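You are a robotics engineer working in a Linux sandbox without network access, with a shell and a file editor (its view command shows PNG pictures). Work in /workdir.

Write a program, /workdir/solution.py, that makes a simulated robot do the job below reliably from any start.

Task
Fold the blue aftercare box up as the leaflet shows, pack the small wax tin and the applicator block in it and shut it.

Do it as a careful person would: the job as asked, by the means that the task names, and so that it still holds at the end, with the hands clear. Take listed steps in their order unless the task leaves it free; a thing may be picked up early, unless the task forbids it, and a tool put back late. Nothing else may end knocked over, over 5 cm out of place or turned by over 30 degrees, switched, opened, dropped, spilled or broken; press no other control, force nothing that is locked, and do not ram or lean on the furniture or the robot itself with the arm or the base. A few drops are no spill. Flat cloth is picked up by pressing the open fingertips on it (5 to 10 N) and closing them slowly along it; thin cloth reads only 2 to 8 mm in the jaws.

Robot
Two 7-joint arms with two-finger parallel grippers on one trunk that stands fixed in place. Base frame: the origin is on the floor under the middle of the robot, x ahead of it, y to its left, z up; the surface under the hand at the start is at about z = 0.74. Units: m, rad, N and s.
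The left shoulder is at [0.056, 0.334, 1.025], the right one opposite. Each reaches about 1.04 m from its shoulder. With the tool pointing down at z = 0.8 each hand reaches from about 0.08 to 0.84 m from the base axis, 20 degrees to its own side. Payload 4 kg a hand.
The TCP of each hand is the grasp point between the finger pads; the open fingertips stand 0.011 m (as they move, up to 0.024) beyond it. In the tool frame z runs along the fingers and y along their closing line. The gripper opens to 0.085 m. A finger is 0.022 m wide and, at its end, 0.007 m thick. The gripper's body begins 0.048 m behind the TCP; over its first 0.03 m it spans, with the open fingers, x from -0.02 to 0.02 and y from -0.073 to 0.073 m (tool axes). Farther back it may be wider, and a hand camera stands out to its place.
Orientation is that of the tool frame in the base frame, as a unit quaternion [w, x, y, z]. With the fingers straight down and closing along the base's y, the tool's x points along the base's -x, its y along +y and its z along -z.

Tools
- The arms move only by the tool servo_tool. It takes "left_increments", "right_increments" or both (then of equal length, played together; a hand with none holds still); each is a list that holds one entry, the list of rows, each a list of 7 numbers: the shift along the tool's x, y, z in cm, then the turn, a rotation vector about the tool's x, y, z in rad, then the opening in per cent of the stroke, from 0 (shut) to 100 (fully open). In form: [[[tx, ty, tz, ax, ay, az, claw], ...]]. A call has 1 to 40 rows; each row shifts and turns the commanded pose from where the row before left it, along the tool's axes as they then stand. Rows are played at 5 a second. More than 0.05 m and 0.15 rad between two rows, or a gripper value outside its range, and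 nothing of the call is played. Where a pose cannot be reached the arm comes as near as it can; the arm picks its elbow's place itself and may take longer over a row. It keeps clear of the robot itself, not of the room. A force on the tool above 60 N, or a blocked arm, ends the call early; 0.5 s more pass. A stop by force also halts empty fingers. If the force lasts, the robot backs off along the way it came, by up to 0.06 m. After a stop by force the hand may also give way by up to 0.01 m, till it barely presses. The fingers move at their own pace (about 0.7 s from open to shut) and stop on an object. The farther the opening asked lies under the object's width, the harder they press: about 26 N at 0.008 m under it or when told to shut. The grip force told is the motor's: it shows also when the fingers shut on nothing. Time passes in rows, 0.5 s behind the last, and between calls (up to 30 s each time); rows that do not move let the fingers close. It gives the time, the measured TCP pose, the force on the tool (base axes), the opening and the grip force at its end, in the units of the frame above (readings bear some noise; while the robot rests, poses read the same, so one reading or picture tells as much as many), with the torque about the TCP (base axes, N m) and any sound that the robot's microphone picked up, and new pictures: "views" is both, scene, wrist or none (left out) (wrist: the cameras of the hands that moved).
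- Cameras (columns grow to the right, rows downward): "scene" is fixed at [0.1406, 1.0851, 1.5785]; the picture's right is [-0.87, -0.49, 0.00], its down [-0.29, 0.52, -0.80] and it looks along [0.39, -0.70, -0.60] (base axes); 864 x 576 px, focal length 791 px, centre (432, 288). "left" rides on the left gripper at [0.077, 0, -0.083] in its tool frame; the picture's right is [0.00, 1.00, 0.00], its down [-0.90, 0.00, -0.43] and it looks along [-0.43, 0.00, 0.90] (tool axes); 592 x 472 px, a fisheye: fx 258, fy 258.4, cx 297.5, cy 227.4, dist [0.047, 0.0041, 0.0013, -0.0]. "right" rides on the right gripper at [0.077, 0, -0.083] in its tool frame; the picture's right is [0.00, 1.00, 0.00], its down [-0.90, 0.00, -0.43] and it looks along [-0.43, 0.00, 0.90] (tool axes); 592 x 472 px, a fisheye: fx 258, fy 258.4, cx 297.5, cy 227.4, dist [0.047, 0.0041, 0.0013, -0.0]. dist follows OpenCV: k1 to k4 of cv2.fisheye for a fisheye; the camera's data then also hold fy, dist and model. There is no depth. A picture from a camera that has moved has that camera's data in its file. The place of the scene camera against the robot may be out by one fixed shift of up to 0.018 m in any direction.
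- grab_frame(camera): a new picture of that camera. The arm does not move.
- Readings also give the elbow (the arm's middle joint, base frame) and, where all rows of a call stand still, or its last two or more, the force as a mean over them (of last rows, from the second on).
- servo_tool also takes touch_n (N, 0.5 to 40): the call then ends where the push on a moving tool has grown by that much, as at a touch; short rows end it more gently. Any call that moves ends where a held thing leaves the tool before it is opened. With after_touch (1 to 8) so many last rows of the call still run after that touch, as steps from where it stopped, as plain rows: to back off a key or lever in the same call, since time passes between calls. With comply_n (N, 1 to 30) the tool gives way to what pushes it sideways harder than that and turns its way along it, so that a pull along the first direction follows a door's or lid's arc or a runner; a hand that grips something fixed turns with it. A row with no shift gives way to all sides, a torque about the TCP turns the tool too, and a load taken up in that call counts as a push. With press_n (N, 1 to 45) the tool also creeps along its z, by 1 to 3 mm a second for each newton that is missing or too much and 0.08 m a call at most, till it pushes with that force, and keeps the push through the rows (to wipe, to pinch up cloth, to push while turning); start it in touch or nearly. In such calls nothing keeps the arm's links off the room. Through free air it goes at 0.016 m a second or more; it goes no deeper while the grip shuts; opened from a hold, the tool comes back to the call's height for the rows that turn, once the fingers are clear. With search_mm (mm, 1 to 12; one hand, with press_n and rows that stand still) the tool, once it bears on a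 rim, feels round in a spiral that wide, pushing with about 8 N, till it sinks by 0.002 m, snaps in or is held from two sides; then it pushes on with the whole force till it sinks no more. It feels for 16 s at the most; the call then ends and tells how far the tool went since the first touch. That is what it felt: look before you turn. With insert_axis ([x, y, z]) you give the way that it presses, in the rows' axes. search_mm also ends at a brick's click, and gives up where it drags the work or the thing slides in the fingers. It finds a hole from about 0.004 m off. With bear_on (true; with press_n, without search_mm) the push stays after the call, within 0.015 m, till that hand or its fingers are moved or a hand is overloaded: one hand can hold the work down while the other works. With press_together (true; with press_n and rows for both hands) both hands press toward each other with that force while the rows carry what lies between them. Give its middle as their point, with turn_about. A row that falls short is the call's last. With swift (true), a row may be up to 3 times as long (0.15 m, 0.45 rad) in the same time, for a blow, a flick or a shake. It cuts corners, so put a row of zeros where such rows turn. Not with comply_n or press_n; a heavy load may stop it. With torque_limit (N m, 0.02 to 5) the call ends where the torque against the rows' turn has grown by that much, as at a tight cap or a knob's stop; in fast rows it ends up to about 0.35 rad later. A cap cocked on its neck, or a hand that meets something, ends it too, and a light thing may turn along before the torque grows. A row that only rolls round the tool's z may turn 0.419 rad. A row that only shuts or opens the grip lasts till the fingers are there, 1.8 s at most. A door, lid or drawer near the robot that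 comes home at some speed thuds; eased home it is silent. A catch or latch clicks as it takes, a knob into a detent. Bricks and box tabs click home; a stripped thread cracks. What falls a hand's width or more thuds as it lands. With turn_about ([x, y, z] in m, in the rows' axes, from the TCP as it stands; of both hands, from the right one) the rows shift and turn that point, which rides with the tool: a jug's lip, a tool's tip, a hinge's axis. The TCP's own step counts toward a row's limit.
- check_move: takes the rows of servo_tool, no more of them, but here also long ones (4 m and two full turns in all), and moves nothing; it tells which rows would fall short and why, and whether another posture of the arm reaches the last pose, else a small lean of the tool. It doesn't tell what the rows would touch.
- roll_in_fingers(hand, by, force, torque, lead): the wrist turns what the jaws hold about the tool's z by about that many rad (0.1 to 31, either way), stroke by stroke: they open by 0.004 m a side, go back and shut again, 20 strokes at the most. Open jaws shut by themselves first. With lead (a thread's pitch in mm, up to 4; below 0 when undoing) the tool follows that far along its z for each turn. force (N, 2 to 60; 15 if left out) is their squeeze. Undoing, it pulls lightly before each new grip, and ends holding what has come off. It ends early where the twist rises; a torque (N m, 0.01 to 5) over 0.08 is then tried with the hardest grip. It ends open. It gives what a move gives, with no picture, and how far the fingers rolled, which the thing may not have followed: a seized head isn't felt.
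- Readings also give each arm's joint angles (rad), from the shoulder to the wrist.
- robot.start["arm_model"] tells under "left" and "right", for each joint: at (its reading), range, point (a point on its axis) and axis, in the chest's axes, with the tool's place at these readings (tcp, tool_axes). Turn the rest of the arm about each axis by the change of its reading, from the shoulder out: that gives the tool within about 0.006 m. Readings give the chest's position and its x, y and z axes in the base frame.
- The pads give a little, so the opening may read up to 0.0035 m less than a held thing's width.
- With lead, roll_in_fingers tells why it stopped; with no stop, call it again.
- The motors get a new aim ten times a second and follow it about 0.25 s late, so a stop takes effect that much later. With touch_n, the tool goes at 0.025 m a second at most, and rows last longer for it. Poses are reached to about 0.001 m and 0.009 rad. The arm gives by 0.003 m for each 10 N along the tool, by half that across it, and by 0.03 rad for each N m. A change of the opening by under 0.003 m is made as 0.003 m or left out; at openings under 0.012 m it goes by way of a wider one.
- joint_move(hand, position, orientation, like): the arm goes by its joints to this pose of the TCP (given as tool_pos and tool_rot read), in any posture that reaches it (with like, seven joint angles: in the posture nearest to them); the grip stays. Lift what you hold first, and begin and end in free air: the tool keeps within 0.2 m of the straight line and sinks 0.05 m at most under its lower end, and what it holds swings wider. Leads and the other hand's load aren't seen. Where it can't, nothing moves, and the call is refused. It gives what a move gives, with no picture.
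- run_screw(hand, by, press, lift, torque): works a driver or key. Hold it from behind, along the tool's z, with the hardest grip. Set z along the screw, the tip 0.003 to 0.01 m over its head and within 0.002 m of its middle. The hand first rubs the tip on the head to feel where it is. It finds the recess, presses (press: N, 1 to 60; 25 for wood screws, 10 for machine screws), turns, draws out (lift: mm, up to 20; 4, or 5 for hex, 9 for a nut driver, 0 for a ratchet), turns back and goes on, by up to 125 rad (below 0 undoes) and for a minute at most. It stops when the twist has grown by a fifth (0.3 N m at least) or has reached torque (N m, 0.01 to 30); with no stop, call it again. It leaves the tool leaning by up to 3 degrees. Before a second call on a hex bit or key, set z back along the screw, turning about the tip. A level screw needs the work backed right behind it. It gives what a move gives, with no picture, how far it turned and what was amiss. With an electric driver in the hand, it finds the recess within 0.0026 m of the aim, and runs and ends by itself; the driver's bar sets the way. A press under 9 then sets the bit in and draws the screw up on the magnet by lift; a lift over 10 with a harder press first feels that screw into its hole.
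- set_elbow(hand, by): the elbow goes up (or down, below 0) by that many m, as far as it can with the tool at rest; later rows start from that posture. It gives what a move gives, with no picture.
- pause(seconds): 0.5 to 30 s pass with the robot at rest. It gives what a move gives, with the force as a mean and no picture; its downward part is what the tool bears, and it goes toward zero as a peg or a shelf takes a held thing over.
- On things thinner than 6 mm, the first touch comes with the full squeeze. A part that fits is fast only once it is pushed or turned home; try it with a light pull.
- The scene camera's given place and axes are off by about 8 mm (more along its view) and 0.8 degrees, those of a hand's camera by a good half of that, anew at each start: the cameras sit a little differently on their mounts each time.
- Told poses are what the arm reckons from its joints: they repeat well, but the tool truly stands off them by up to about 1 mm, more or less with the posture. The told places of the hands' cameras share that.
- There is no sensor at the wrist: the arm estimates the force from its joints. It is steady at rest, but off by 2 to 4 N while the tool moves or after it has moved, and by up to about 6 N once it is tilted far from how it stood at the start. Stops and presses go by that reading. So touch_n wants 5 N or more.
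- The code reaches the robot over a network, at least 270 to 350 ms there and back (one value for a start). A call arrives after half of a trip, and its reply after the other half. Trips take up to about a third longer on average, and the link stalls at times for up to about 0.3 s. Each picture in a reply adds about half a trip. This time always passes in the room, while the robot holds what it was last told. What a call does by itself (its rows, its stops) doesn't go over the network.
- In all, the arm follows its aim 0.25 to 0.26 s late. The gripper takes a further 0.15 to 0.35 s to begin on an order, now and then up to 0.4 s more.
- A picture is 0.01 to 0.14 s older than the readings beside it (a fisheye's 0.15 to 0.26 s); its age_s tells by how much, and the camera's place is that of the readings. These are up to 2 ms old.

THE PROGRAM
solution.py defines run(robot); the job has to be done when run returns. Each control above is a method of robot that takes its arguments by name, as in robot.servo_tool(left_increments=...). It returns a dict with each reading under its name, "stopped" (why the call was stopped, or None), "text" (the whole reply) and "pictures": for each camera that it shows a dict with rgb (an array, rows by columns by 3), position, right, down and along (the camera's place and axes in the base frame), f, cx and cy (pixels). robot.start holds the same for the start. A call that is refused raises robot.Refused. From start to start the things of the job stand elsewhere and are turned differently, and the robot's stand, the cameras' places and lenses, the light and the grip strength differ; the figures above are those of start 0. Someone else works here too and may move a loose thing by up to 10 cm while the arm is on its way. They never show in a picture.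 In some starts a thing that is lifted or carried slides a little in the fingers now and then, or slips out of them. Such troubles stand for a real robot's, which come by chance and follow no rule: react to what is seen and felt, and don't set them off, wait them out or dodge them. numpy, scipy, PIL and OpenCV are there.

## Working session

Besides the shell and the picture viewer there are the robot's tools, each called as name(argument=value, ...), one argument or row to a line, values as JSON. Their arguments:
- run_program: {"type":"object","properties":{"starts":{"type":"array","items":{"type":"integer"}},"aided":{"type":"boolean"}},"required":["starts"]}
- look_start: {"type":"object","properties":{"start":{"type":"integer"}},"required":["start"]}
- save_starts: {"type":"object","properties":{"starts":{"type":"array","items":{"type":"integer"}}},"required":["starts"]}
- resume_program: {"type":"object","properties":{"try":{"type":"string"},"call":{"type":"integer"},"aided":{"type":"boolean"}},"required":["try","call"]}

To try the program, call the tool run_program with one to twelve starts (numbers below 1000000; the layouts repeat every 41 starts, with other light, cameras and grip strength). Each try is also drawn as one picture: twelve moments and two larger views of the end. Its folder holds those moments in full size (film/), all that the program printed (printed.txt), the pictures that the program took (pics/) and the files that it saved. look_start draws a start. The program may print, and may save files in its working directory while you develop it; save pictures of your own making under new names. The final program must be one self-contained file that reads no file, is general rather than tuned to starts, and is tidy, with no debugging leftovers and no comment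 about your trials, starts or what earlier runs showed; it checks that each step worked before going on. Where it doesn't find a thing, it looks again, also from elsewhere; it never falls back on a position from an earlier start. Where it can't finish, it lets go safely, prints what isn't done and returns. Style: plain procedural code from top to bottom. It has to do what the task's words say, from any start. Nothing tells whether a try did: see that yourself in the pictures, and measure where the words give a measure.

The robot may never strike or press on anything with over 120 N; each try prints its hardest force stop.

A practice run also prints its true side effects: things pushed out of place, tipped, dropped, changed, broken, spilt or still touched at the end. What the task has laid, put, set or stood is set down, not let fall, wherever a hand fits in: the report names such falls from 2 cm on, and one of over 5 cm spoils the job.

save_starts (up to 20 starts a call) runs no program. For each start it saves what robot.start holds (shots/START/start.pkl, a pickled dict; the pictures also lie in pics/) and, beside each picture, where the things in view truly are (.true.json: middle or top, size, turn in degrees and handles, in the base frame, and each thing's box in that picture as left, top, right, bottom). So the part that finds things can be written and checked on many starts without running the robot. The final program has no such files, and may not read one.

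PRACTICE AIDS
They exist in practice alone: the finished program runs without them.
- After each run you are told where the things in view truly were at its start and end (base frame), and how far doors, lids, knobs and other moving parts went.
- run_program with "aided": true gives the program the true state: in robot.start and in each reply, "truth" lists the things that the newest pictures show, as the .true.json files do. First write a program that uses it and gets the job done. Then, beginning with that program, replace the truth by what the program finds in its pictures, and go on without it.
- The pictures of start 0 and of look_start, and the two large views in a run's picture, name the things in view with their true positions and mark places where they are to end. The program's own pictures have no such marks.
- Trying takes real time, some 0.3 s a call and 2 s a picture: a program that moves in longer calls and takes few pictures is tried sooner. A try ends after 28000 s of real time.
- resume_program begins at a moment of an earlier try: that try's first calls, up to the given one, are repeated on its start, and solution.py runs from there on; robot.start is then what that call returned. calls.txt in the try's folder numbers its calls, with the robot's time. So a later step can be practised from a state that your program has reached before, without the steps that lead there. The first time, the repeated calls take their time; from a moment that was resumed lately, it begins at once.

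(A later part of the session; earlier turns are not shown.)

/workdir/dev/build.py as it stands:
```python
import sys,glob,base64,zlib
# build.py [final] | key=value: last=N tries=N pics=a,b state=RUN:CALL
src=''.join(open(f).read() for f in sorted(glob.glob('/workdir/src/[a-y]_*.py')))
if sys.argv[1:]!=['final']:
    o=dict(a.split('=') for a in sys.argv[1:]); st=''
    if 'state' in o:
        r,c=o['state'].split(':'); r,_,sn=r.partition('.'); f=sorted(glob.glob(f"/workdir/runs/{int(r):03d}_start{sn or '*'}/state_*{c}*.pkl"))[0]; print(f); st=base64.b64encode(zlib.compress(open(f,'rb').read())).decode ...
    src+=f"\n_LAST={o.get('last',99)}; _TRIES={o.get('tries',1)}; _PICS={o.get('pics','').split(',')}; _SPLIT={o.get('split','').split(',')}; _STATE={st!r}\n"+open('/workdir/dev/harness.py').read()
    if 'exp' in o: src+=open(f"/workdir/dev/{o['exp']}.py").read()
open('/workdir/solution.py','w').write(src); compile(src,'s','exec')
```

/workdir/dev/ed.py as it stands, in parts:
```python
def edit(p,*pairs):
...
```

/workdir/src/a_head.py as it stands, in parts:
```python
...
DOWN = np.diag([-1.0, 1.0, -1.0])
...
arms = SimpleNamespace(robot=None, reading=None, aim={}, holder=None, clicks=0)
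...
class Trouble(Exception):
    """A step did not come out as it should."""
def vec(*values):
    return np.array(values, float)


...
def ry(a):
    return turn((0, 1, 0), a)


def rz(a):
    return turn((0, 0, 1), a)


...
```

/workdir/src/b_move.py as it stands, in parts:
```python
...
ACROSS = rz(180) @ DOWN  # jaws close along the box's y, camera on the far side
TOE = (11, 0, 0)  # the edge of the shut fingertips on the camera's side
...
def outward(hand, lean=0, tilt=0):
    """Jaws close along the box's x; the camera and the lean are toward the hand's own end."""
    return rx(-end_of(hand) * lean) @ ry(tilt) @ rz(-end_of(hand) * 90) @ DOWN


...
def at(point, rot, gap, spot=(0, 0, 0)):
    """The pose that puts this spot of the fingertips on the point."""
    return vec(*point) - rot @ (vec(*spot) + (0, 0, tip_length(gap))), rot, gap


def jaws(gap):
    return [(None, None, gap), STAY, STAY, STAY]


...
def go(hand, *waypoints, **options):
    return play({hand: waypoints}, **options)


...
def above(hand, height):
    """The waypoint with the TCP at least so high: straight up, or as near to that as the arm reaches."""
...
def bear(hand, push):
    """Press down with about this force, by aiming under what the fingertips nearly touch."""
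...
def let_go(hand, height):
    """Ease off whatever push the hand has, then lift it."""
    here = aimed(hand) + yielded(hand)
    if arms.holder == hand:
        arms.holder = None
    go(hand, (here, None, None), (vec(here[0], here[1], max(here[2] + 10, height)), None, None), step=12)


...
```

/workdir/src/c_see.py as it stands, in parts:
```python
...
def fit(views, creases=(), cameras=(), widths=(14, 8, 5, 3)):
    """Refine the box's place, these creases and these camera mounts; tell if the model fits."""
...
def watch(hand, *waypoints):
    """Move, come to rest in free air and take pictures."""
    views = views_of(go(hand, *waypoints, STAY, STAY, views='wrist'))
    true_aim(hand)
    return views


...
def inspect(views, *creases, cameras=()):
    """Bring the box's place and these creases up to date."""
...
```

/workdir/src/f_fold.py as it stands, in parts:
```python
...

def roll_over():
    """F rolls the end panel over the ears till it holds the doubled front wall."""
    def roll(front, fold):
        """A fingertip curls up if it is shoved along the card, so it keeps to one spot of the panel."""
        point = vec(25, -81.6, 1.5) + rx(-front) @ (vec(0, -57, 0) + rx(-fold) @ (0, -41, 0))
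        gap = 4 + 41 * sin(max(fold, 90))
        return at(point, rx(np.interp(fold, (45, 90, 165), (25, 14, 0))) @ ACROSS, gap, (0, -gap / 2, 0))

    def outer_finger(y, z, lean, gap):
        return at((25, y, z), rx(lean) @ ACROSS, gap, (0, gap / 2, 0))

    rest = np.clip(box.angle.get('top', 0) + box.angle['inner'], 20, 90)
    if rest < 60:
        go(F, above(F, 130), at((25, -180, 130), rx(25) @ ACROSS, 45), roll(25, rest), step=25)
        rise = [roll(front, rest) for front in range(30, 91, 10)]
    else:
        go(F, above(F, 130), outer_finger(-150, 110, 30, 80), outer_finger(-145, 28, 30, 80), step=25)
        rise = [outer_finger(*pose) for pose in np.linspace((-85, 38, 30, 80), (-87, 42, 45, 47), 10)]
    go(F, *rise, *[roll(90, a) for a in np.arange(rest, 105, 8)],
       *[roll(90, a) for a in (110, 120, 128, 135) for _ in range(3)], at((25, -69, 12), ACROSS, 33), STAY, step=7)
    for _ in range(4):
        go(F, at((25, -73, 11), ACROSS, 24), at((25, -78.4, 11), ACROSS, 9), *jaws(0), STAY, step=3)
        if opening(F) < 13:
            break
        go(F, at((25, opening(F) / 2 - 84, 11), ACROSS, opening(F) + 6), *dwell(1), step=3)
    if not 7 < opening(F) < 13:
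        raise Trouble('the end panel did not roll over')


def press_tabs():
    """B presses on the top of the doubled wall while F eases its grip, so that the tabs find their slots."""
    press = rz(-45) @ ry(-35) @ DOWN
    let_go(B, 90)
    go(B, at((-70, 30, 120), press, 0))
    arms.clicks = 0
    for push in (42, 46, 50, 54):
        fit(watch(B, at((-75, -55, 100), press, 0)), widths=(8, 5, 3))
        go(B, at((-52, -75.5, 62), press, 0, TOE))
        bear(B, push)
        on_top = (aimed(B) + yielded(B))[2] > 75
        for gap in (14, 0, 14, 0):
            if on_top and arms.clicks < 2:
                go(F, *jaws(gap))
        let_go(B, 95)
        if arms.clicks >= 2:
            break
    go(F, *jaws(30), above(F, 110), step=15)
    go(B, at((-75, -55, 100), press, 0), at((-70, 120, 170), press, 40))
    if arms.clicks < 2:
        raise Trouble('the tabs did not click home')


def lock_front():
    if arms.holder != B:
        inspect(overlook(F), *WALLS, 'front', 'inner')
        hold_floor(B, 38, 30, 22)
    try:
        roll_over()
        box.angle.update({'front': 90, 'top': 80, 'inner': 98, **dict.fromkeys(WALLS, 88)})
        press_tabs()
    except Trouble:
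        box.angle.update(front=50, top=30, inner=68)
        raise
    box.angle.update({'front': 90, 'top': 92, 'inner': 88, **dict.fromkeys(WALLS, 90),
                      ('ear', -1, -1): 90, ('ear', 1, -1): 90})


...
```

```bash
cd /workdir && dev/l 89.8 "== lock_front" 22; for s in 5 10 11 36 30 8; do grep -E "^== (lock_front|raise_back|fold_wings|fold_flap|pack_tin|shut)" runs/089_start$s/dev.log | cut -c1-60 | tr '\n' ';'; echo; done; dev/l 89.8 "== fold_wings" 52
```

```text
/workdir/runs/089_start8
== lock_front at call 78 [553.8 118.9] 4.4
 J [0.3 0.8 -0.3 1.2 0.1 1.1 -0.6] [0.1 0.8 -0. 1.7 -0.6 0.6 -1.2]
79 326s roll_over<lock_front F[24.6 -189.2 65.6] e[-0.4 0.7 1.6] f[1 2 -2] o44.9/0 hold[0.8 37.9][-3 1 31] 
80 335s roll_over<lock_front F[25 -66.7 58.5] e[0 3.1 6.6] f[2 4 5] o36.7/3 hold[0.8 37.9][-3 1 31] 
81 338s roll_over<lock_front F[25.7 -64.9 48.8] e[0.7 4.1 15.4] f[-4 2 18] o34.7/6 hold[0.8 37.9][-2 1 31] 
82 341s roll_over<lock_front F[25.7 -76.8 38.7] e[0.7 1.6 4.2] f[4 2 4] o10.1/28 hold[0.8 37.9][-3 1 32] 
83 343s let_go<press_tabs B[0.9 37.5 90.4] e[0.1 -0.3 0.4] f[-1 1 2] o0.0/28 
84 347s press_tabs<lock_front B[-79.3 39.7 140.2] e[0.4 0 0.6] f[0 0 2] o0.0/28 
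85 348s press_tabs<lock_front B[-84.4 -46 119.4] e[0.3 -0.7 -0.2] f[1 0 2] o0.0/28 
 T front=90.5 top=59.8 inner=119.7 s-=87.9 e--=90.0 s+=87.8 e+-=90.0 box[0.3 1.1 2.] 0.6d t0
86 350s press_tabs<lock_front B[-55 -72.3 87.2] e[0.4 -0.2 -0.8] f[0 -1 2] o0.0/28 
87 353s bear<press_tabs B[-55.6 -71.2 80.3] e[5 -3.1 16.3] f[0 1 30] o0.0/28 
88 354s bear<press_tabs B[-55.9 -70.7 79.8] e[6.4 -5.6 23.1] f[2 -1 42] o0.0/28 
89 356s press_tabs<lock_front F[25.7 -80.4 35.7] e[0.1 0.6 1.2] f[0 3 -2] o14.4/0 hold[-61.6 -65.5][-1 2 1] heard: click, click
90 358s let_go<press_tabs B[-60.6 -65.8 95.1] e[1 -0.3 0.1] f[0 2 2] o0.0/28 
91 362s press_tabs<lock_front F[25.5 -80.2 111.5] e[-0.2 0.8 1.5] f[2 2 -2] o30.4/0 
92 365s press_tabs<lock_front B[-77.6 128.6 187.6] e[0.7 0.3 0.8] f[-2 -1 1] o40.2/0 
== raise_back at call 92 [551.7 120.9] 5.2
 J [0.5 1. -0.2 0.9 0.2 1.2 -0.6] [-0.5 0.2 -0.5 2.3 -1.1 0.3 -1.4]
93 371s hold_tray<raise_back B[-69.4 189.7 240.7] e[0.6 -0.3 -0.3] f[0 0 0] o85.0/0 
 T front=89.5 top=94.2 inner=85.0 s-=89.8 s+=89.8 box[-15.5 -7.5 2.] 9.8d t0
 SEE box[-0.3 -0.5 2.] -0.1d t0 back 1/0 lid -1/-0
== lock_front at call 88 [548.2 126.8] 0.8;== raise_back at call 104 [550.4 125.9] 1.1;== fold_wings at call 116 [548.8 127.9] 0.8;== fold_flap at call 143 [548.7 142.4] 0.6;== pack_tin at call 154 [548.6 144.1] 0.4;== shut at call 224 [545.5 143.9] 0.1;
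== lock_front at call 100 [448.6 -17. ] 2.7;== raise_back at call 114 [447.1 -16.9] 2.5;== fold_wings at call 126 [432.5 -22.9] 11.2;== fold_wings at call 136 [432.7 -22.8] 11.3;== fold_wings at call 149 [432.8 -23.3] 11.3;== fold_wings at call 163 [432.7 -23.2] 11.2;
== lock_front at call 121 [541.2 214.5] 1.2;== raise_back at call 143 [544.  213.5] 0.1;== fold_wings at call 155 [540.2 215.3] 0.2;== fold_flap at call 182 [540.9 225.8] 0.7;== pack_tin at call 193 [540.6 226.8] 0.9;== shut at call 243 [538.3 224. ] 0.5;
== lock_front at call 116 [528.5 150.4] -2.7;== raise_back at call 132 [530.6 150.4] -2.8;== fold_wings at call 144 [528.7 152.4] -3.0;== fold_flap at call 171 [525.5 164.7] -2.9;== pack_tin at call 182 [525.7 167. ] -2.8;== shut at call 206 [524.5 166.2] -3.5;
== lock_front at call 116 [524.1 113.1] -12.2;== raise_back at call 131 [522.3 114.2] -12.5;== fold_wings at call 143 [521.1 112.6] -12.1;== fold_wings at call 158 [520.1 108.4] -11.5;== fold_flap at call 185 [515.6  98.8] -13.2;== pack_tin at call 196 [514.7  95.1] -13.1;== shut at call 226 [512.3  95.7] -12.5;
== lock_front at call 78 [553.8 118.9] 4.4;== raise_back at call 92 [551.7 120.9] 5.2;== fold_wings at call 104 [537.1 112.3] 15.2;== fold_wings at call 128 [535.8 116.3] 15.7;== fold_wings at call 144 [549.7  73.1] 16.1;== fold_wings at call 160 [565.6  27.8] 16.5;
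/workdir/runs/089_start8
== fold_wings at call 104 [537.1 112.3] 15.2
 J [0.5 1. -0.1 1.3 -0.4 0.8 -1.6] [-1.2 0.7 -0.8 1.8 -0.3 1. 0.4]
105 420s hold_tray<see_lid B[-69.8 189.1 241.6] e[0.2 -0.9 0.6] f[-2 1 0] o85.0/0 hold[0.6 -29.1][3 4 22] 
 T back=30.0 flap=-0.6 box[0.7 -0.5 1.] -0.2d t0
 SEE box[-0.4 -0.7 1.] -0.3d t0 back 32/30 lid 9/-99 w- -0/0 w+ -2/-99
106 430s break_wing<fold_wings B[-98.9 211.4 117.1] e[-0.9 0.3 0.3] f[0 2 1] o3.1/30 hold[-0.6 -29.3][3 4 22] 
107 436s break_wing<fold_wings B[-86.3 198.3 136.5] e[0.2 -3.9 -1.9] f[-1 -8 -6] o2.7/30 hold[-1.5 -26.1][3 7 21] 
108 440s break_wing<fold_wings B[-86.4 291.3 227.7] e[0.2 0.2 0.4] f[-1 -1 2] o19.9/0 hold[-1.5 -26.1][3 7 21] 
109 444s hold_tray<see_lid B[-69.8 189.8 241.1] e[0.2 -0.2 0.1] f[-1 1 1] o85.0/0 hold[-1.5 -26.2][3 7 21] 
 T flap=-1.2 w-=53.6 box[-0.6 2.4 1.] -0.3d t0
 SEE box[-0. -0.5 1.] 0.0d t0 back 31/30 lid 10/-99 w- 54/54 w+ -2/-99
110 454s break_wing<fold_wings B[97.3 211.8 116.6] e[-0.7 0.6 0] f[-5 1 2] o2.7/30 hold[-0.7 -29.4][3 7 21] 
111 459s break_wing<fold_wings B[83.6 198.4 135.7] e[-3 -3.8 -2.5] f[-3 -8 -6] o2.7/29 hold[-1.1 -28.6][3 9 20] 
112 463s break_wing<fold_wings B[86.2 291.9 228.1] e[-0.3 1 0.8] f[-1 -1 0] o19.9/0 hold[-1.1 -28.6][3 8 20] 
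113 467s hold_tray<see_lid B[-70.6 190.9 241.8] e[-0.6 0.9 0.8] f[-2 -1 0] o85.0/0 hold[-1.2 -28.8][3 8 20] 
 T box[-0.7 0.7 1.] 0.0d t0
 SEE box[0.1 -0.4 1.] -0.7d t0 back 31/30 lid 9/-99 w- 54/54 w+ 53/-99
114 477s fold_wings B[-0.8 241.6 125.2] e[-0.8 0.6 -0.9] f[-1 0 2] o3.1/30 hold[-0.7 -30.2][3 8 20] 
115 481s fold_wings B[-0.9 96.7 211.8] e[-0.9 0.1 -0.5] f[-4 0 -8] o3.1/30 hold[-0.4 -29.9][1 8 23] 
116 483s let_go<fold_wings F[-0.4 -29.6 97.1] e[0 0.2 2.1] f[1 4 -2] o0.0/26 
117 487s fold_wings F[0.6 -32.4 165.9] e[0.6 1.1 0.9] f[4 1 -1] o0.0/26 
118 490s bend_wing<fold_wings F[-120.2 54.5 157.8] e[0.3 0.4 1.3] f[3 4 0] o0.0/26 
119 498s bend_wing<fold_wings F[-49.2 65.6 157.7] e[0.1 -1.4 1.2] f[0 -1 -1] o0.0/26 
120 505s bend_wing<fold_wings F[-98.9 0.7 158.8] e[0.1 -0.2 2.3] f[3 3 -2] o0.0/25 
121 508s bend_wing<fold_wings F[118.7 38.5 158.1] e[-1.8 -15.6 1.6] f[3 2 -2] o0.0/26 right hand out of reach, approached as far as the arm can: row 9 (row 9: joint 4 at 
== TROUBLE right hand out of reach, approached as far as the arm can: row 9 (row 9: joint 4 at its end (1 is at the shoulder); short by 0.017 m and 0.035 rad)
122 511s clear_hands B[-0.1 97.1 214.5] e[-0.1 0.5 2.2] f[-3 -2 -1] o25.0/0 
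123 512s let_go<clear_hands B[-0.2 97.5 224.4] e[-0.1 0.3 -0.1] f[-2 0 0] o25.0/0 
124 514s clear_hands B[-0.1 97.4 284.9] e[0 0.3 0.4] f[-1 0 0] o25.0/0 
125 516s clear_hands B[-0.1 97.5 284] e[0 0.4 -0.5] f[-1 0 0] o25.0/0 
126 517s let_go<clear_hands F[118.1 38.1 168.8] e[-0.4 0 0.6] f[4 5 -2] o0.0/25 
127 519s clear_hands F[123.5 -20.6 181.2] e[-1.7 -0.3 0.4] f[1 4 -2] o0.0/26 
128 521s clear_hands F[101.1 -20.1 259.6] e[-0.4 -0.4 -0.4] f[2 3 -3] o0.0/26 
== fold_wings at call 128 [535.8 116.3] 15.7
 J [0.1 1.4 -0.6 0.5 -0.8 1.5 -1.4] [-0.1 0.4 -0.5 1.4 0.2 1.3 -0.7]
129 523s hold_tray<see_lid B[-70.7 189.8 241] e[-0.7 -0.2 0] f[0 1 1] o84.6/0 
 T back=26.7 lid=14.1 flap=0.1 w-=97.6 w+=53.3 box[1. -45.3 1.] 0.3d t0
 SEE box[-0.7 -0.1 1.] -0.1d t0 back 27/27 lid 14/14 w- 97/98 w+ 53/53
130 529s hold_floor<hold_tray F[-0.5 -30.6 33] e[-0.5 0.2 -0.4] f[3 3 -2] o0.0/25 
131 531s bear<hold_floor F[-0.3 -30.4 28.7] e[4.3 2.2 14.5] f[1 3 18] o0.0/25 
132 533s bear<hold_floor F[-0.5 -30.4 28.6] e[6.7 2.6 17.9] f[2 3 23] o0.0/25 
133 535s hold_tray<see_lid B[-70.4 189.8 241.3] e[-0.4 -0.2 0.3] f[-1 0 1] o84.6/0 hold[-0.5 -30.4][2 3 23] 
 T box[-0.7 -0.1 1.] -0.1d t0
 SEE box[-0.7 0.1 1.] -0.1d t0 back 27/27 lid 13/-99 w- 97/98 w+ 53/-99
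134 544s fold_wings B[-0.5 244.3 122.5] e[-0.5 1 0.1] f[-2 -1 0] o3.1/30 hold[-0.5 -30.2][2 3 23] 
135 548s fold_wings B[-0.7 96.6 212] e[-0.7 0 -0.3] f[-3 1 -7] o3.1/30 hold[-0.8 -26.8][3 7 24] 
136 550s let_go<fold_wings F[-0.9 -26.7 95.4] e[-0.2 0.2 0.4] f[3 5 -2] o0.0/25 
137 553s fold_wings F[-0.1 -32.9 165.5] e[-0.1 0.5 0.5] f[5 2 -1] o0.0/26 
138 556s bend_wing<fold_wings F[118.5 32.3 156.7] e[-2.1 -21.8 0.2] f[4 2 -1] o0.0/25 right hand out of reach, approached as far as the arm can: row 6 (row 6: joint 4 at 
== TROUBLE right hand out of reach, approached as far as the arm can: row 6 (row 6: joint 4 at its end (1 is at the shoulder); short by 0.022 m and 0.035 rad)
139 558s clear_hands B[0.6 97 214.5] e[0.6 0.4 2.2] f[-1 0 1] o25.0/0 
140 560s let_go<clear_hands B[1.6 97.3 223.7] e[1 0.3 -0.8] f[-1 0 0] o25.0/0 
```

```bash
cd /workdir && for s in 89.5 89.10 89.11 89.36 89.30; do dev/l $s "== lock_front" 40 | sed '/== raise_back/,$d' | grep -vE "roll_over|let_go|J " ; done; dev/l 88.36 "== lock_front" 16; grep -n "52" dev/src_v1/f_fold.py
```

```text
/workdir/runs/089_start5
== lock_front at call 88 [548.2 126.8] 0.8
96 368s press_tabs<lock_front B[-79.3 39.3 140.2] e[0.4 -0.4 0.6] f[-1 0 0] o0.0/17 
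97 369s press_tabs<lock_front B[-84.7 -45.3 120.9] e[0 -0.1 1.3] f[1 0 0] o0.0/18 
 T front=90.5 top=59.4 inner=120.0 back=-0.8 s-=87.9 e--=90.0 s+=87.9 e+-=90.0 box[-0.2 0.2 3.] 0.2d t0
98 371s press_tabs<lock_front B[-54.3 -72.8 87.5] e[1 -0.6 -0.5] f[0 -1 0] o0.0/18 
99 374s bear<press_tabs B[-55.1 -71.5 81.8] e[5.7 -3 17.8] f[0 2 29] o0.0/17 
100 375s bear<press_tabs B[-55.4 -71.1 81.5] e[7.5 -5.4 24.9] f[0 1 39] o0.0/17 
101 377s press_tabs<lock_front F[22.3 -77.4 35] e[-0.1 0.2 0.5] f[0 0 0] o14.0/0 hold[-55.3 -69.8][1 1 33] heard: click, click
103 382s press_tabs<lock_front F[22.4 -77.4 111] e[0 0.2 1] f[1 -1 1] o30.0/0 
104 386s press_tabs<lock_front B[-78.4 127.5 186.5] e[-0.1 -0.8 -0.3] f[1 -1 0] o40.0/0 
/workdir/runs/089_start10
== lock_front at call 100 [448.6 -17.] 2.7
106 406s press_tabs<lock_front B[-78.5 38.8 140.4] e[1.2 -0.9 0.8] f[2 0 2] o0.0/31 
107 408s press_tabs<lock_front B[-84.2 -46.2 119.8] e[0.5 -0.9 0.2] f[1 0 2] o0.0/31 
 T front=90.5 top=59.4 inner=120.1 s-=87.8 e--=90.0 s+=87.8 e+-=90.0 box[-1.6 0.1 2.] 0.3d t0
108 409s press_tabs<lock_front B[-54.6 -71.5 87.5] e[0.8 0.7 -0.5] f[0 0 2] o0.0/31 
109 412s bear<press_tabs B[-56.1 -70.8 80.9] e[3.1 -4 16.9] f[-1 1 32] o0.0/31 
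110 413s bear<press_tabs B[-56.3 -70.4 80.4] e[4.9 -6.4 22.7] f[0 0 39] o0.0/31 
111 416s press_tabs<lock_front F[27.4 -78.4 36.5] e[0.6 0.1 2] f[-2 0 0] o14.0/0 hold[-60.6 -63.8][0 0 2] heard: click, click
113 421s press_tabs<lock_front F[27.4 -78.2 111.2] e[0.6 0.3 1.2] f[-1 -1 -1] o30.0/0 
114 424s press_tabs<lock_front B[-77.9 128.1 187.7] e[0.4 -0.2 0.9] f[0 -1 3] o40.0/0 
/workdir/runs/089_start11
== lock_front at call 121 [541.2 214.5] 1.2
127 462s press_tabs<lock_front B[-79.7 40.5 138.3] e[0 0.8 -1.3] f[0 2 0] o0.0/29 
128 463s press_tabs<lock_front B[-85.3 -45.5 118.2] e[-0.6 -0.2 -1.4] f[0 2 1] o0.0/29 
 T front=90.5 top=60.0 inner=119.5 back=-0.7 s-=87.9 e--=90.0 s+=87.9 e+-=90.0 box[0.9 1.5 2.] -0.2d t0
129 465s press_tabs<lock_front B[-54.9 -72.2 87.6] e[0.4 0 -0.4] f[0 2 1] o0.0/29 
130 467s bear<press_tabs B[-56.6 -72.5 81.4] e[4.1 -2.8 15.5] f[-3 1 29] o0.0/26 
131 469s bear<press_tabs B[-57.6 -72.4 80.3] e[7.2 -2.6 21.8] f[-1 2 41] o0.0/26 
132 471s press_tabs<lock_front F[23.1 -75.5 43.9] e[-0.5 1.5 9.4] f[0 1 0] o18.9/13 hold[-65.5 -78.3][-7 -5 27] 
133 473s press_tabs<lock_front F[23.5 -76.3 43.2] e[-0.1 0.7 8.7] f[1 -1 0] o16.8/33 hold[-65.3 -77.7][-7 -4 28] 
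134 475s press_tabs<lock_front F[23.3 -76.4 43.1] e[-0.3 0.6 8.6] f[-1 -3 0] o18.0/11 hold[-65.5 -77.6][-7 -5 26] 
135 477s press_tabs<lock_front F[23.4 -76.4 43.3] e[-0.2 0.6 8.8] f[1 -2 0] o16.8/33 hold[-65.3 -77.2][-7 -4 27] 
137 481s press_tabs<lock_front B[-84.5 -44.8 119.1] e[0.2 0.5 -0.5] f[0 1 0] o0.0/29 
 T top=73.3 inner=106.9 lid=-0.9 s-=88.6 w-=0.7 s+=88.6 box[-2. 3.5 14.] 0.9d t9
138 482s press_tabs<lock_front B[-54.7 -72.5 87.4] e[0.6 -0.3 -0.6] f[0 2 1] o0.0/29 
139 485s bear<press_tabs B[-54.9 -74.5 79.7] e[6.4 -5 15.5] f[1 -2 26] o0.0/25 
140 487s bear<press_tabs B[-55.1 -76.7 75.4] e[8.3 -5.9 21.1] f[1 -2 36] o0.0/26 heard: click, click
142 491s press_tabs<lock_front F[24 -78.2 111.5] e[0.4 -1.2 1.5] f[2 1 -1] o29.9/0 
143 495s press_tabs<lock_front B[-77 127.3 186.6] e[1.3 -1 -0.2] f[0 3 2] o39.9/0 
/workdir/runs/089_start36
== lock_front at call 116 [528.5 150.4] -2.7
124 451s press_tabs<lock_front B[-79.9 39.8 140.4] e[-0.2 0 0.8] f[1 2 1] o0.0/28 
125 453s press_tabs<lock_front B[-84 -45.4 120] e[0.8 -0.2 0.4] f[-1 2 2] o0.0/28 
 T front=90.5 top=59.3 inner=120.2 back=-0.8 s-=87.9 e--=90.0 s+=87.9 e+-=90.0 box[0.5 0.6 3.] -0.3d t0
126 455s press_tabs<lock_front B[-56.1 -72.6 89.4] e[-0.7 -0.5 1.4] f[-1 3 -2] o0.0/28 
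127 458s bear<press_tabs B[-56.9 -71.2 82.2] e[3.9 -2 16.8] f[-3 2 30] o0.0/28 
128 459s bear<press_tabs B[-57.2 -71.1 82] e[7.1 -2.4 22.4] f[-1 3 38] o0.0/29 
129 461s press_tabs<lock_front F[22 -78.2 34.9] e[-1.1 0.2 0.4] f[-1 0 -1] o14.0/0 hold[-57.1 -69.9][1 4 32] heard: click, click
131 466s press_tabs<lock_front F[22.4 -78.3 110] e[-0.7 0.2 0] f[-1 1 -1] o30.0/0 
132 470s press_tabs<lock_front B[-78.1 127.2 187] e[0.2 -1.1 0.2] f[1 1 0] o40.0/0 
/workdir/runs/089_start30
== lock_front at call 116 [524.1 113.1] -12.2
122 460s press_tabs<lock_front B[-77.1 38.6 139.1] e[0.7 -1.1 0.7] f[0 -1 0] o0.0/28 
123 460s press_tabs<lock_front B[-80.5 38.5 139.9] e[-0.7 -1.2 0.3] f[0 -1 2] o0.0/29 
124 462s press_tabs<lock_front B[-84.6 -46.5 119.8] e[0.1 -1.3 0.2] f[0 -1 2] o0.0/29 
 T front=90.5 top=60.0 inner=119.5 s+=87.9 e+-=90.0 s-=87.9 e--=90.0 box[-2. 0.5 2.] 0.2d t0
125 464s press_tabs<lock_front B[-55.6 -72.5 87.8] e[-0.2 -0.4 -0.2] f[0 -1 1] o0.0/29 
126 467s bear<press_tabs B[-55.9 -71 81.1] e[2.3 -4.8 17.1] f[2 -3 20] o0.0/25 
127 468s bear<press_tabs B[-56.1 -71.1 80.8] e[2.1 -5.9 25.5] f[0 0 31] o0.0/26 
128 471s press_tabs<lock_front F[26.8 -77 34.7] e[0.1 0.8 0.2] f[0 -1 -1] o14.0/0 hold[-56 -70.6][1 0 28] heard: click, click
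130 476s press_tabs<lock_front F[27.3 -77.3 110.5] e[0.6 0.5 0.5] f[3 -1 0] o30.0/0 
131 479s press_tabs<lock_front B[-78.4 128.1 188] e[-0.1 -0.2 1.2] f[1 -3 1] o40.0/0 
/workdir/runs/088_start36
== lock_front at call 109 [539.6 125.3] 0.7
 J [0.4 0.8 -0.2 1.3 0. 1. -0.6] [0.2 0.8 0.1 1.8 -0.8 0.7 -1.1]
110 415s lock_front F[25.5 -188.8 64.3] e[0.5 1.2 0.3] f[-2 2 1] o44.8/0 hold[0.1 39.6][1 2 33] 
111 425s lock_front F[24.8 -67.2 55.6] e[-0.2 2.7 3.7] f[-2 0 0] o36.4/4 hold[-0.2 40.3][0 3 4] LEFT 40
112 427s lock_front F[28.1 -65.7 44.9] e[3.1 3.3 11.5] f[-3 1 14] o34.0/6 hold[0.5 39.9][-3 6 35] 
113 430s lock_front F[28.3 -77.7 38.2] e[3.3 0.7 3.7] f[0 0 4] o9.6/32 hold[0.5 39.9][-3 6 35] 
114 432s let_go<lock_front B[1 39.3 89.1] e[0.5 -0.6 -0.9] f[1 2 -1] o0.0/28 
115 436s lock_front B[-54.6 -74.2 86.5] e[0.8 -0.5 -1.5] f[-1 4 1] o0.0/28 
116 439s bear<lock_front B[-55.1 -75.4 80.3] e[5.7 -5.4 16.2] f[-1 0 26] o0.0/28 
117 441s bear<lock_front B[-58.3 -82.5 70.1] e[4.9 -11.8 15.1] f[0 -6 28] o0.0/29 
118 443s lock_front F[26.4 -75.1 38.1] e[1.4 3.3 3.6] f[-1 3 -1] o14.4/0 hold[-58.4 -82.5][1 -7 26] 
119 445s lock_front F[26.4 -74.3 37.6] e[1.4 4.1 3.1] f[0 4 0] o9.2/35 hold[-58.3 -82][0 -6 26] 
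120 447s lock_front F[26.7 -74.7 37.8] e[1.7 3.7 3.3] f[-1 3 0] o14.4/0 hold[-58.3 -82][0 -6 26] 
121 448s let_go<lock_front B[-57.3 -82.2 78.9] e[1 -0.2 -0.9] f[-1 2 1] o0.0/28 
122 450s lock_front F[27 -75.3 37.5] e[2 3.1 3] f[-1 1 1] o9.2/35 B[-54.7 -73.9 86.9] e[0.7 -0.2 -1.1] f[0 1 0] o0.0/28 
123 453s bear<lock_front B[-55.2 -76.9 77.5] e[5.6 -6.9 13.5] f[1 -2 25] o0.0/28 
41:    go(B, at((s * 137, 15, 52), rot, 40, spot), step=12)
158:    go(B, at((-70, 30, 120), press, 0), at((-75, -55, 100), press, 0), at((-52, -77, 62), press, 0, TOE))
168:        play({B: [at((-52, -77, 62), press, 0, TOE)], F: jaws(0)})
292:    folded, raised, rest = (12, 18, 100), (52, 14, 55), (*RESTING, 55)
```

```bash
cd /workdir && cat dev/ed.py && cat > dev/x44.py <<'E'

def experiment():
    lock_front()
    inspect(watch(B, above(B, 250), at((-70, 190, 230), ACROSS, 85)), 'back')
E
python3 - <<'E'
exec(open('dev/ed.py').read())
edit('f_fold.py',
("    press = rz(-45) @ ry(-35) @ DOWN\n    let_go(B, 90)\n    go(B, at((-70, 30, 120), press, 0))\n","    press = rz(-20) @ outward(B, 0, -18)\n    let_go(B, 90)\n    go(B, at((-60, 38, 100), press, 0))\n"),
("fit(watch(B, at((-75, -55, 100), press, 0)), widths=(8, 5, 3))\n        go(B, at((-52, -75.5, 62), press, 0, TOE))","fit(watch(B, at((-62, -70, 100), press, 0)), widths=(8, 5, 3))\n        go(B, at((-55, -77, 62), press, 0, (0, -7, 0)))"),
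("go(B, at((-75, -55, 100), press, 0), at((-70, 120, 170), press, 40))","go(B, at((-62, -70, 100), press, 0), at((-60, 120, 170), press, 40))"))
E
python3 dev/build.py tries=1 state=89.8:078_lock exp=x44 pics=bear,press_tabs
```

```text
def edit(p,*pairs):
    p='/workdir/src/'+p if '/' not in p else p
    s=open(p).read()
    for a,b in pairs:
        if isinstance(a,tuple):
            assert s.count(a[0])==1,(p,a,s.count(a[0]))
            i=s.index(a[0]); j=s.index(a[1],i) if a[1] else len(s); s=s[:i]+b+s[j:]
        else:
            assert s.count(a)==1,(p,a,s.count(a)); s=s.replace(a,b)
    open(p,'w').write(s)
/workdir/runs/089_start8/state_078_lock_front.pkl
```

resume_program(
  try="089_start8",
  call=78,
  aided=true,
)

```text
start 8: the program ran to its end; ended at 369 s after 15 calls; force stops 0; side effects: none; picture: runs/090_start8/film.png
truly, at the start (base frame, m): blue aftercare box middle [0.628, 0.048, 0.741], turned 20.0 degrees; small wax tin middle [0.84, -0.188, 0.749], turned -146.0 degrees; blue aftercare box inside top [0.627, 0.05, 0.743], turned 20.0 degrees; applicator block middle [0.603, -0.264, 0.749], turned 165.0 degrees; blue aftercare box left back ear middle [0.495, 0.113, 0.741], turned to 0.0 degrees (shut 90.0, open 0.0); blue aftercare box left lid wing middle [0.469, 0.216, 0.741], turned to 0.0 degrees (shut 90.0, open 0.0); blue aftercare box lid middle [0.556, 0.245, 0.741], turned to -0.0 degrees (shut 90.0, open 0.0); blue aftercare box back wall middle [0.591, 0.149, 0.741], turned to -0.0 degrees (shut 90.0, open 0.0); blue aftercare box left side middle [0.532, 0.013, 0.741], turned to -0.0 degrees (shut 90.0, open 0.0); blue aftercare box lid flap middle [0.523, 0.336, 0.741], turned to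 0.0 degrees (shut 90.0, open 0.0); blue aftercare box left front ear middle [0.568, -0.088, 0.741], turned to -0.0 degrees (shut 90.0, open 0.0); blue aftercare box right lid wing middle [0.641, 0.279, 0.741], turned to 0.0 degrees (shut 90.0, open 0.0); blue aftercare box right back ear middle [0.687, 0.183, 0.741], turned to 0.0 degrees (shut 90.0, open 0.0); blue aftercare box right side middle [0.724, 0.083, 0.741], turned to -0.0 degrees (shut 90.0, open 0.0); blue aftercare box inner wall middle [0.684, -0.107, 0.741], turned to -0.0 degrees (shut 90.0, open 0.0); blue aftercare box front wall middle [0.664, -0.053, 0.741], turned to -0.0 degrees (shut 90.0, open 0.0)
truly, at the end (base frame, m): blue aftercare box middle [0.555, 0.118, 0.742], turned 4.0 degrees; small wax tin middle [0.84, -0.188, 0.749], turned -146.0 degrees; blue aftercare box inside top [0.555, 0.12, 0.743], turned 4.0 degrees; applicator block middle [0.603, -0.264, 0.749], turned 165.0 degrees; blue aftercare box wall top middle [0.561, 0.04, 0.793], turned to 88.8 degrees (shut 90.0, open 0.0); blue aftercare box right front ear middle [0.608, 0.043, 0.767], turned to 89.6 degrees (shut 90.0, open 0.0); blue aftercare box inner wall middle [0.561, 0.044, 0.767], turned to 90.4 degrees (shut 90.0, open 0.0); blue aftercare box front wall middle [0.561, 0.036, 0.767], turned to 89.4 degrees (shut 90.0, open 0.0); blue aftercare box left front ear middle [0.513, 0.036, 0.767], turned to 89.6 degrees (shut 90.0, open 0.0); blue aftercare box right side middle [0.632, 0.124, 0.767], turned to 89.2 degrees (shut 90.0, open 0.0); blue aftercare box left side middle [0.478, 0.112, 0.767], turned to 89.2 degrees (shut 90.0, open 0.0); blue aftercare box right back ear middle [0.598, 0.199, 0.767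], turned to 92.0 degrees (shut 90.0, open 0.0); blue aftercare box left back ear middle [0.501, 0.191, 0.767], turned to 92.3 degrees (shut 90.0, open 0.0); blue aftercare box back wall middle [0.547, 0.225, 0.742], turned to -0.1 degrees (shut 90.0, open 0.0); blue aftercare box left lid wing middle [0.448, 0.323, 0.742], turned to 0.0 degrees (shut 90.0, open 0.0); blue aftercare box lid middle [0.54, 0.327, 0.741], turned to 0.1 degrees (shut 90.0, open 0.0)
truly, parts that move: blue aftercare box left back ear turns from 90 (shut) to 0 (open) degrees: 0 at the start, -27.9 to 157.1 on the way, 92.3 at the end; blue aftercare box left lid wing turns from 90 (shut) to 0 (open) degrees: 0 at the start, 0 to 0.1 on the way, 0 at the end; blue aftercare box lid turns from 90 (shut) to 0 (open) degrees: -0 at the start, -0 to 0.1 on the way, 0.1 at the end; blue aftercare box back wall turns from 90 (shut) to 0 (open) degrees: -0 at the start, -0.9 to -0 on the way, -0.1 at the end; blue aftercare box left side turns from 90 (shut) to 0 (open) degrees: -0 at the start, -0.1 to 146.7 on the way, 89.2 at the end; blue aftercare box lid flap turns from 90 (shut) to 0 (open) degrees: 0 at the start, 0 to 0 on the way, 0 at the end; blue aftercare box left front ear turns from 90 (shut) to 0 (open) degrees: -0 at the start, -27.9 to 159.7 on the way, 89.6 at the end; blue aftercare box right lid wing turns from 90 (shut) to 0 (open) degrees: 0 at the start, 0 to 0.1 on the way, 0.1 at the end
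The box is folded, packed and shut.
```

```bash
cd /workdir && dev/l 90 . 60 260; ls runs/090*/pics | grep png | tr '\n' ' '
```

```text
/workdir/runs/090_start8
79 326s roll_over<lock_front F[24.6 -189.4 65.7] e[-0.4 0.5 1.7] f[1 2 -2] o44.9/0 hold[0.8 37.8][-3 1 31] 
80 335s roll_over<lock_front F[25 -66.7 58.4] e[0 3.1 6.5] f[2 4 5] o36.7/2 hold[0.8 37.8][-3 1 31] 
81 338s roll_over<lock_front F[25.7 -65 48.7] e[0.7 4 15.3] f[-4 2 18] o34.7/6 hold[0.8 37.8][-2 1 31] 
82 341s roll_over<lock_front F[25.8 -77 38.8] e[0.8 1.4 4.3] f[4 2 4] o10.1/28 hold[0.8 37.8][-3 1 32] 
83 343s let_go<press_tabs B[1.1 37.1 90.5] e[0.4 -0.6 0.5] f[-1 1 2] o0.0/28 
84 346s press_tabs<lock_front B[-67.1 40.6 123.2] e[-0.1 0.1 0.4] f[-1 1 -1] o0.0/28 
 T front=90.5 top=59.5 inner=120.0 s-=87.8 e--=90.0 e-+=92.3 s+=87.8 e+-=90.0 e++=92.0 box[0.3 1.1 2.] 0.6d t0
85 348s press_tabs<lock_front B[-68.9 -68.3 121.8] e[0.1 -0.8 -1] f[-2 1 0] o0.0/29 
 T box[0.3 1.1 2.] 0.6d t0
86 349s press_tabs<lock_front B[-57.1 -78.7 92.6] e[-1.4 -1.9 5.6] f[-10 2 12] o0.0/28 
 T box[3.8 -2.5 2.] -0.3d t0
87 352s bear<press_tabs B[-60.5 -78.1 78.6] e[0.3 -5.5 15.6] f[-10 -1 25] o0.0/28 
 T top=60.8 inner=118.7 box[4.8 -2.6 2.] -0.3d t0
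88 354s bear<press_tabs B[-60.6 -78.2 78.2] e[3.5 -5.7 25.8] f[-10 2 42] o0.0/25 
 T top=62.2 inner=117.5 box[4.8 -2.6 2.] -0.3d t0
89 356s press_tabs<lock_front F[26 -82 34.6] e[1.8 -0.8 0.1] f[10 6 -2] o14.0/0 hold[-60.4 -78.4][-10 2 39] heard: click, click
 T front=89.5 top=89.6 inner=90.9 back=-0.9 s-=89.2 s+=89.2 box[3.7 -3.5 2.] -0.3d t1
90 358s let_go<press_tabs B[-60.7 -78 94.8] e[-0.3 0.4 -0.2] f[-3 3 1] o0.0/28 
91 362s press_tabs<lock_front F[24.3 -81.1 110.8] e[0 0.1 0.8] f[2 2 -1] o30.0/0 
 T top=88.8 inner=90.4 back=-0.1 box[1.8 -3.4 2.] -1.3d t0
92 364s press_tabs<lock_front B[-65.7 122.7 190.3] e[0.3 0.5 0.8] f[-2 1 1] o40.2/0 
 T box[1.8 -3.4 2.] -1.3d t0
93 368s experiment B[-69.8 190.6 242.1] e[0.2 0.6 1.1] f[-1 0 0] o85.0/0 
 T box[1.8 -3.4 2.] -1.3d t0
 SEE box[-0.4 -1.2 2.] -0.7d t0 back 0/-0
116_left.png 117_left.png 118_left.png 119_left.png 120_left.png 122_left.png 122_right.png 124_right.png 125_left.png 126_left.png 
```

```bash
cd /workdir && ls runs/090*/film; python3 dev/mont.py 3 0.8 90.8:117_left 90.8:118_left 90.8:120_left; cat dev/mont.py
```

```text
00_0s.png
01_25s.png
02_43s.png
03_66s.png
04_86s.png
05_112s.png
06_143s.png
07_170s.png
08_215s.png
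09_266s.png
10_318s.png
11_369s.png
(1419, 377) 3
import sys,glob,os
from PIL import Image, ImageDraw
# usage: mont.py cols scale files...   (files relative to latest run or with run prefix N:)
cols=int(sys.argv[1]); sc=float(sys.argv[2])
last=sorted(glob.glob('/workdir/runs/*'))[-1]
fs=[]
for a in sys.argv[3:]:
    if ':' in a: n,a=a.split(':'); n,_,st=n.partition('.'); last=glob.glob(f"/workdir/runs/{int(n):03d}_start{st or '*'}")[0]
    fs+=sorted(glob.glob(f'{last}/{a}' if '/' in a else f'{last}/pics/{a}*.png'))
ims=[Image.open(f).convert('RGB') for f in fs]
w=int(max(i.width for i in ims)*sc); h=int(max(i.height for i in ims)*sc)
M=Image.new('RGB',(w*cols,h*((len(ims)+cols-1)//cols)))
for k,(i,f) in enumerate(zip(ims,fs)):
    i=i.resize((int(i.width*sc),int(i.height*sc)),Image.LANCZOS).point(lambda v:int(255*(v/255)**0.75)); ImageDraw.Draw(i).text((3,3),os.path.basename(f),fill=(255,255,0)); M.paste(i,(k%cols*w,k//cols*h))
M.save('/workdir/dev/m.png'); print(M.size,len(ims))
```

View /workdir/runs/090_start8/film.png

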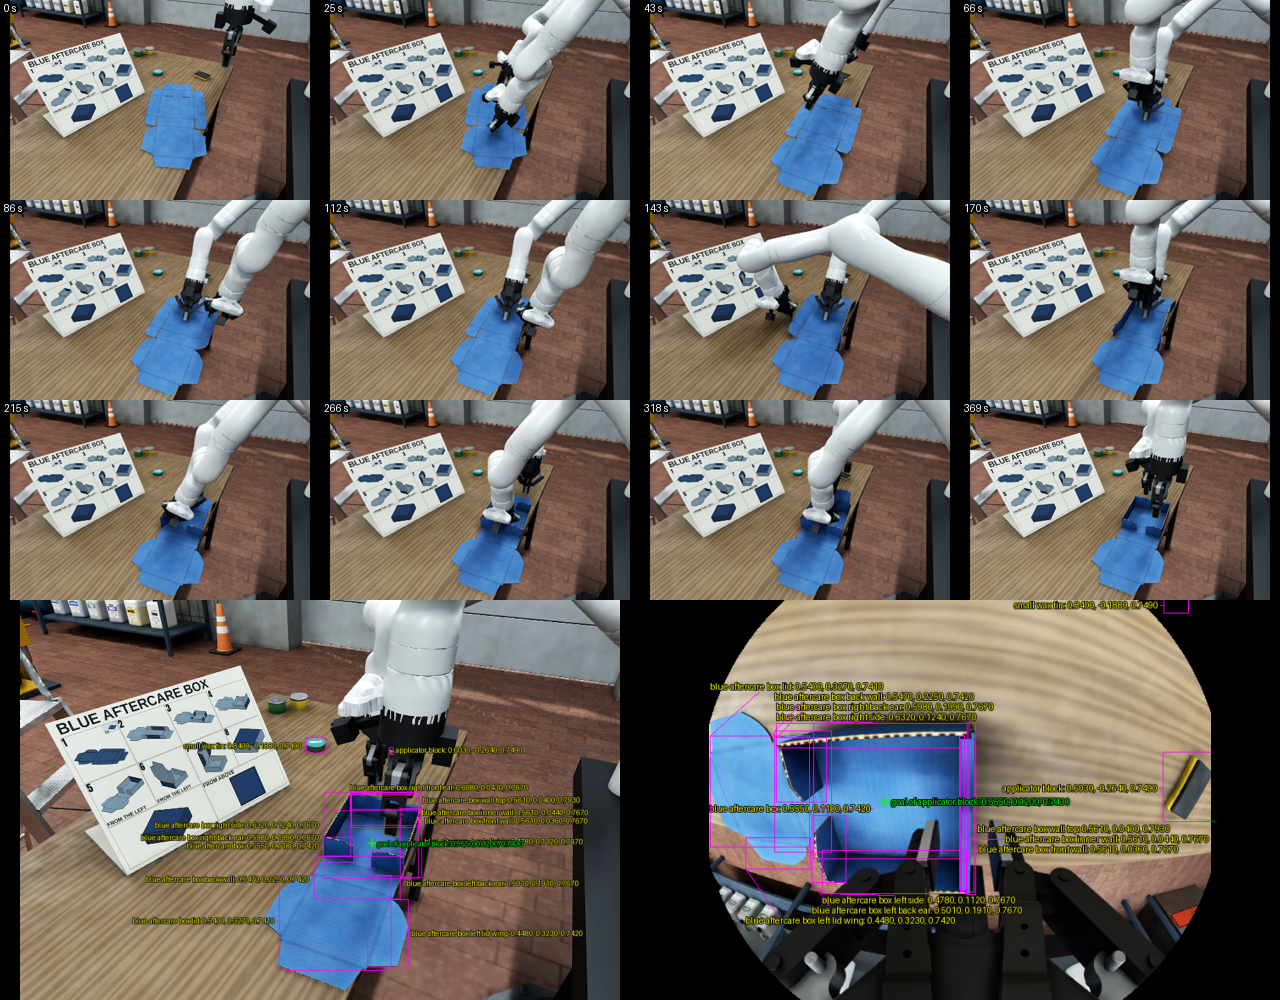

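```bash
cd /workdir && python3 - <<'E'
from PIL import Image
a=Image.open('runs/090_start8/film/00_0s.png'); b=Image.open('runs/090_start8/film/11_369s.png'); print(a.size)
M=Image.new('RGB',(1400,900))
w,h=a.size
M.paste(a.crop((int(w*.62),0,int(w*.95),int(h*.4))).resize((600,485)),(0,0))
M.paste(b.crop((int(w*.4),int(h*.1),int(w*.8),int(h*.6))).resize((600,500)),(620,0))
M.paste(Image.open('dev/m.png'),(0,510))
M.point(lambda v:int(255*(v/255)**0.8)).save('dev/m2.png')
E
```

```text
(640, 400)
```

View /workdir/dev/m2.png

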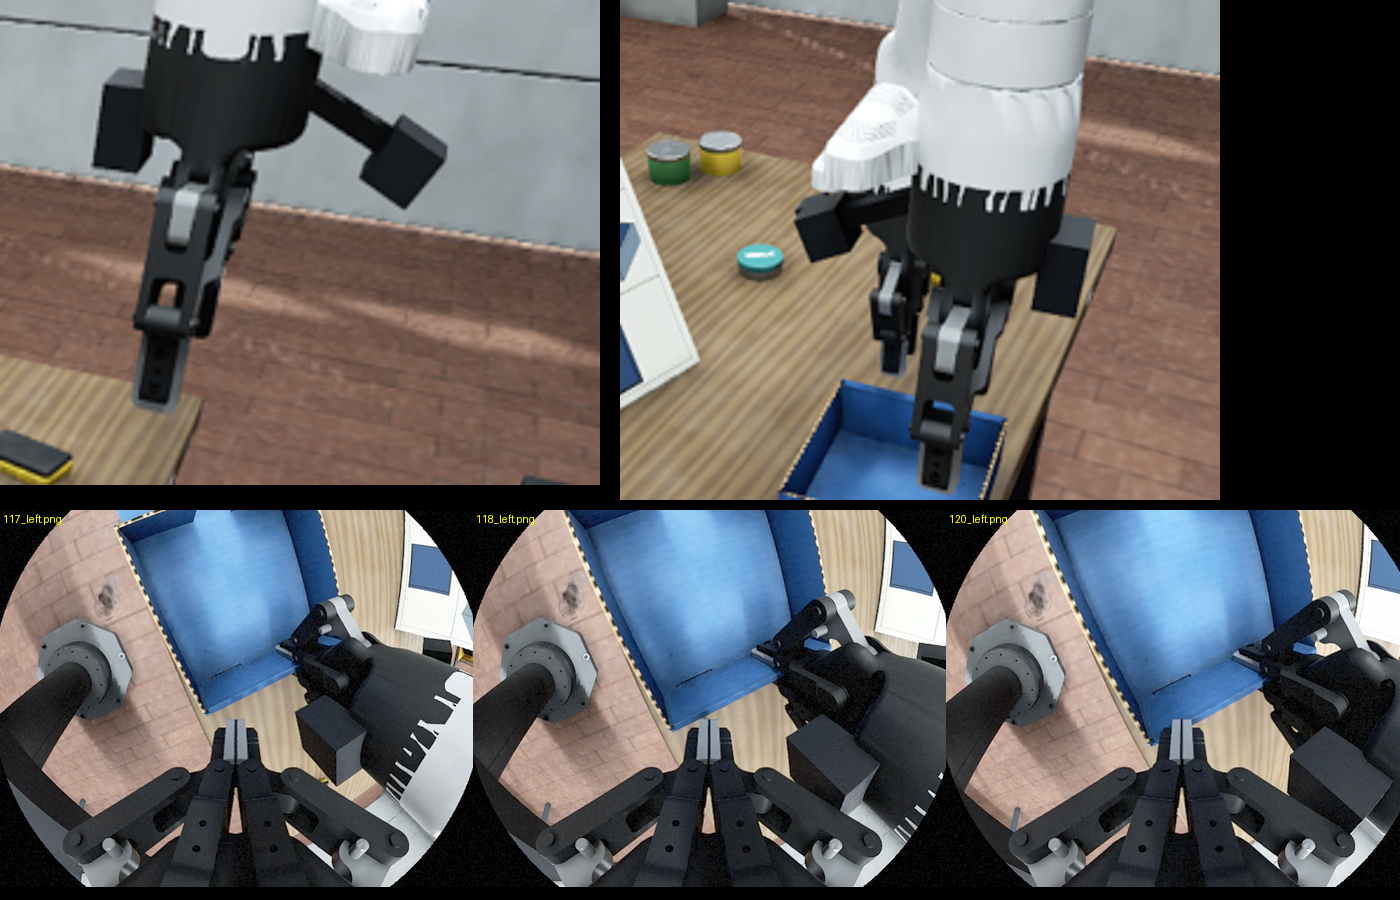

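```bash
cd /workdir && python3 - <<'E'
exec(open('dev/ed.py').read())
s=open('src/f_fold.py').read()
i=s.index('def roll_over'); j=s.index('def press_tabs')
part=s[i:j].replace('((25, ','((33, ').replace('vec(25, ','vec(33, ')
open('src/f_fold.py','w').write(s[:i]+part+s[j:])
edit('f_fold.py',(("def press_tabs","def lock_front"),'''def press_tabs():
    """B presses across the top of the doubled wall while F eases its grip, so that the tabs find their slots."""
    def finger(y, z, gap=0):
        return at((-59, y, z), rz(-25) @ outward(B, 0, -21), gap, (0, -7, 0))

    let_go(B, 90)
    go(B, finger(38, 90))
    arms.clicks = 0
    for push in (42, 46, 50, 54):
        go(B, finger(-77, 80), finger(-77, 62))
        bear(B, push)
        for gap in (14, 0, 14, 0):
            if arms.clicks < 2:
                go(F, *jaws(gap))
        let_go(B, 100)
        if arms.clicks >= 2:
            break
    go(B, finger(38, 90), finger(120, 170, 40))
    go(F, *jaws(30), above(F, 110), step=15)
    if arms.clicks < 2:
        raise Trouble('the tabs did not click home')


'''))
E
python3 dev/build.py tries=1 state=89.8:078_lock exp=x44 pics=bear,press_tabs
```

```text
/workdir/runs/089_start8/state_078_lock_front.pkl
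```

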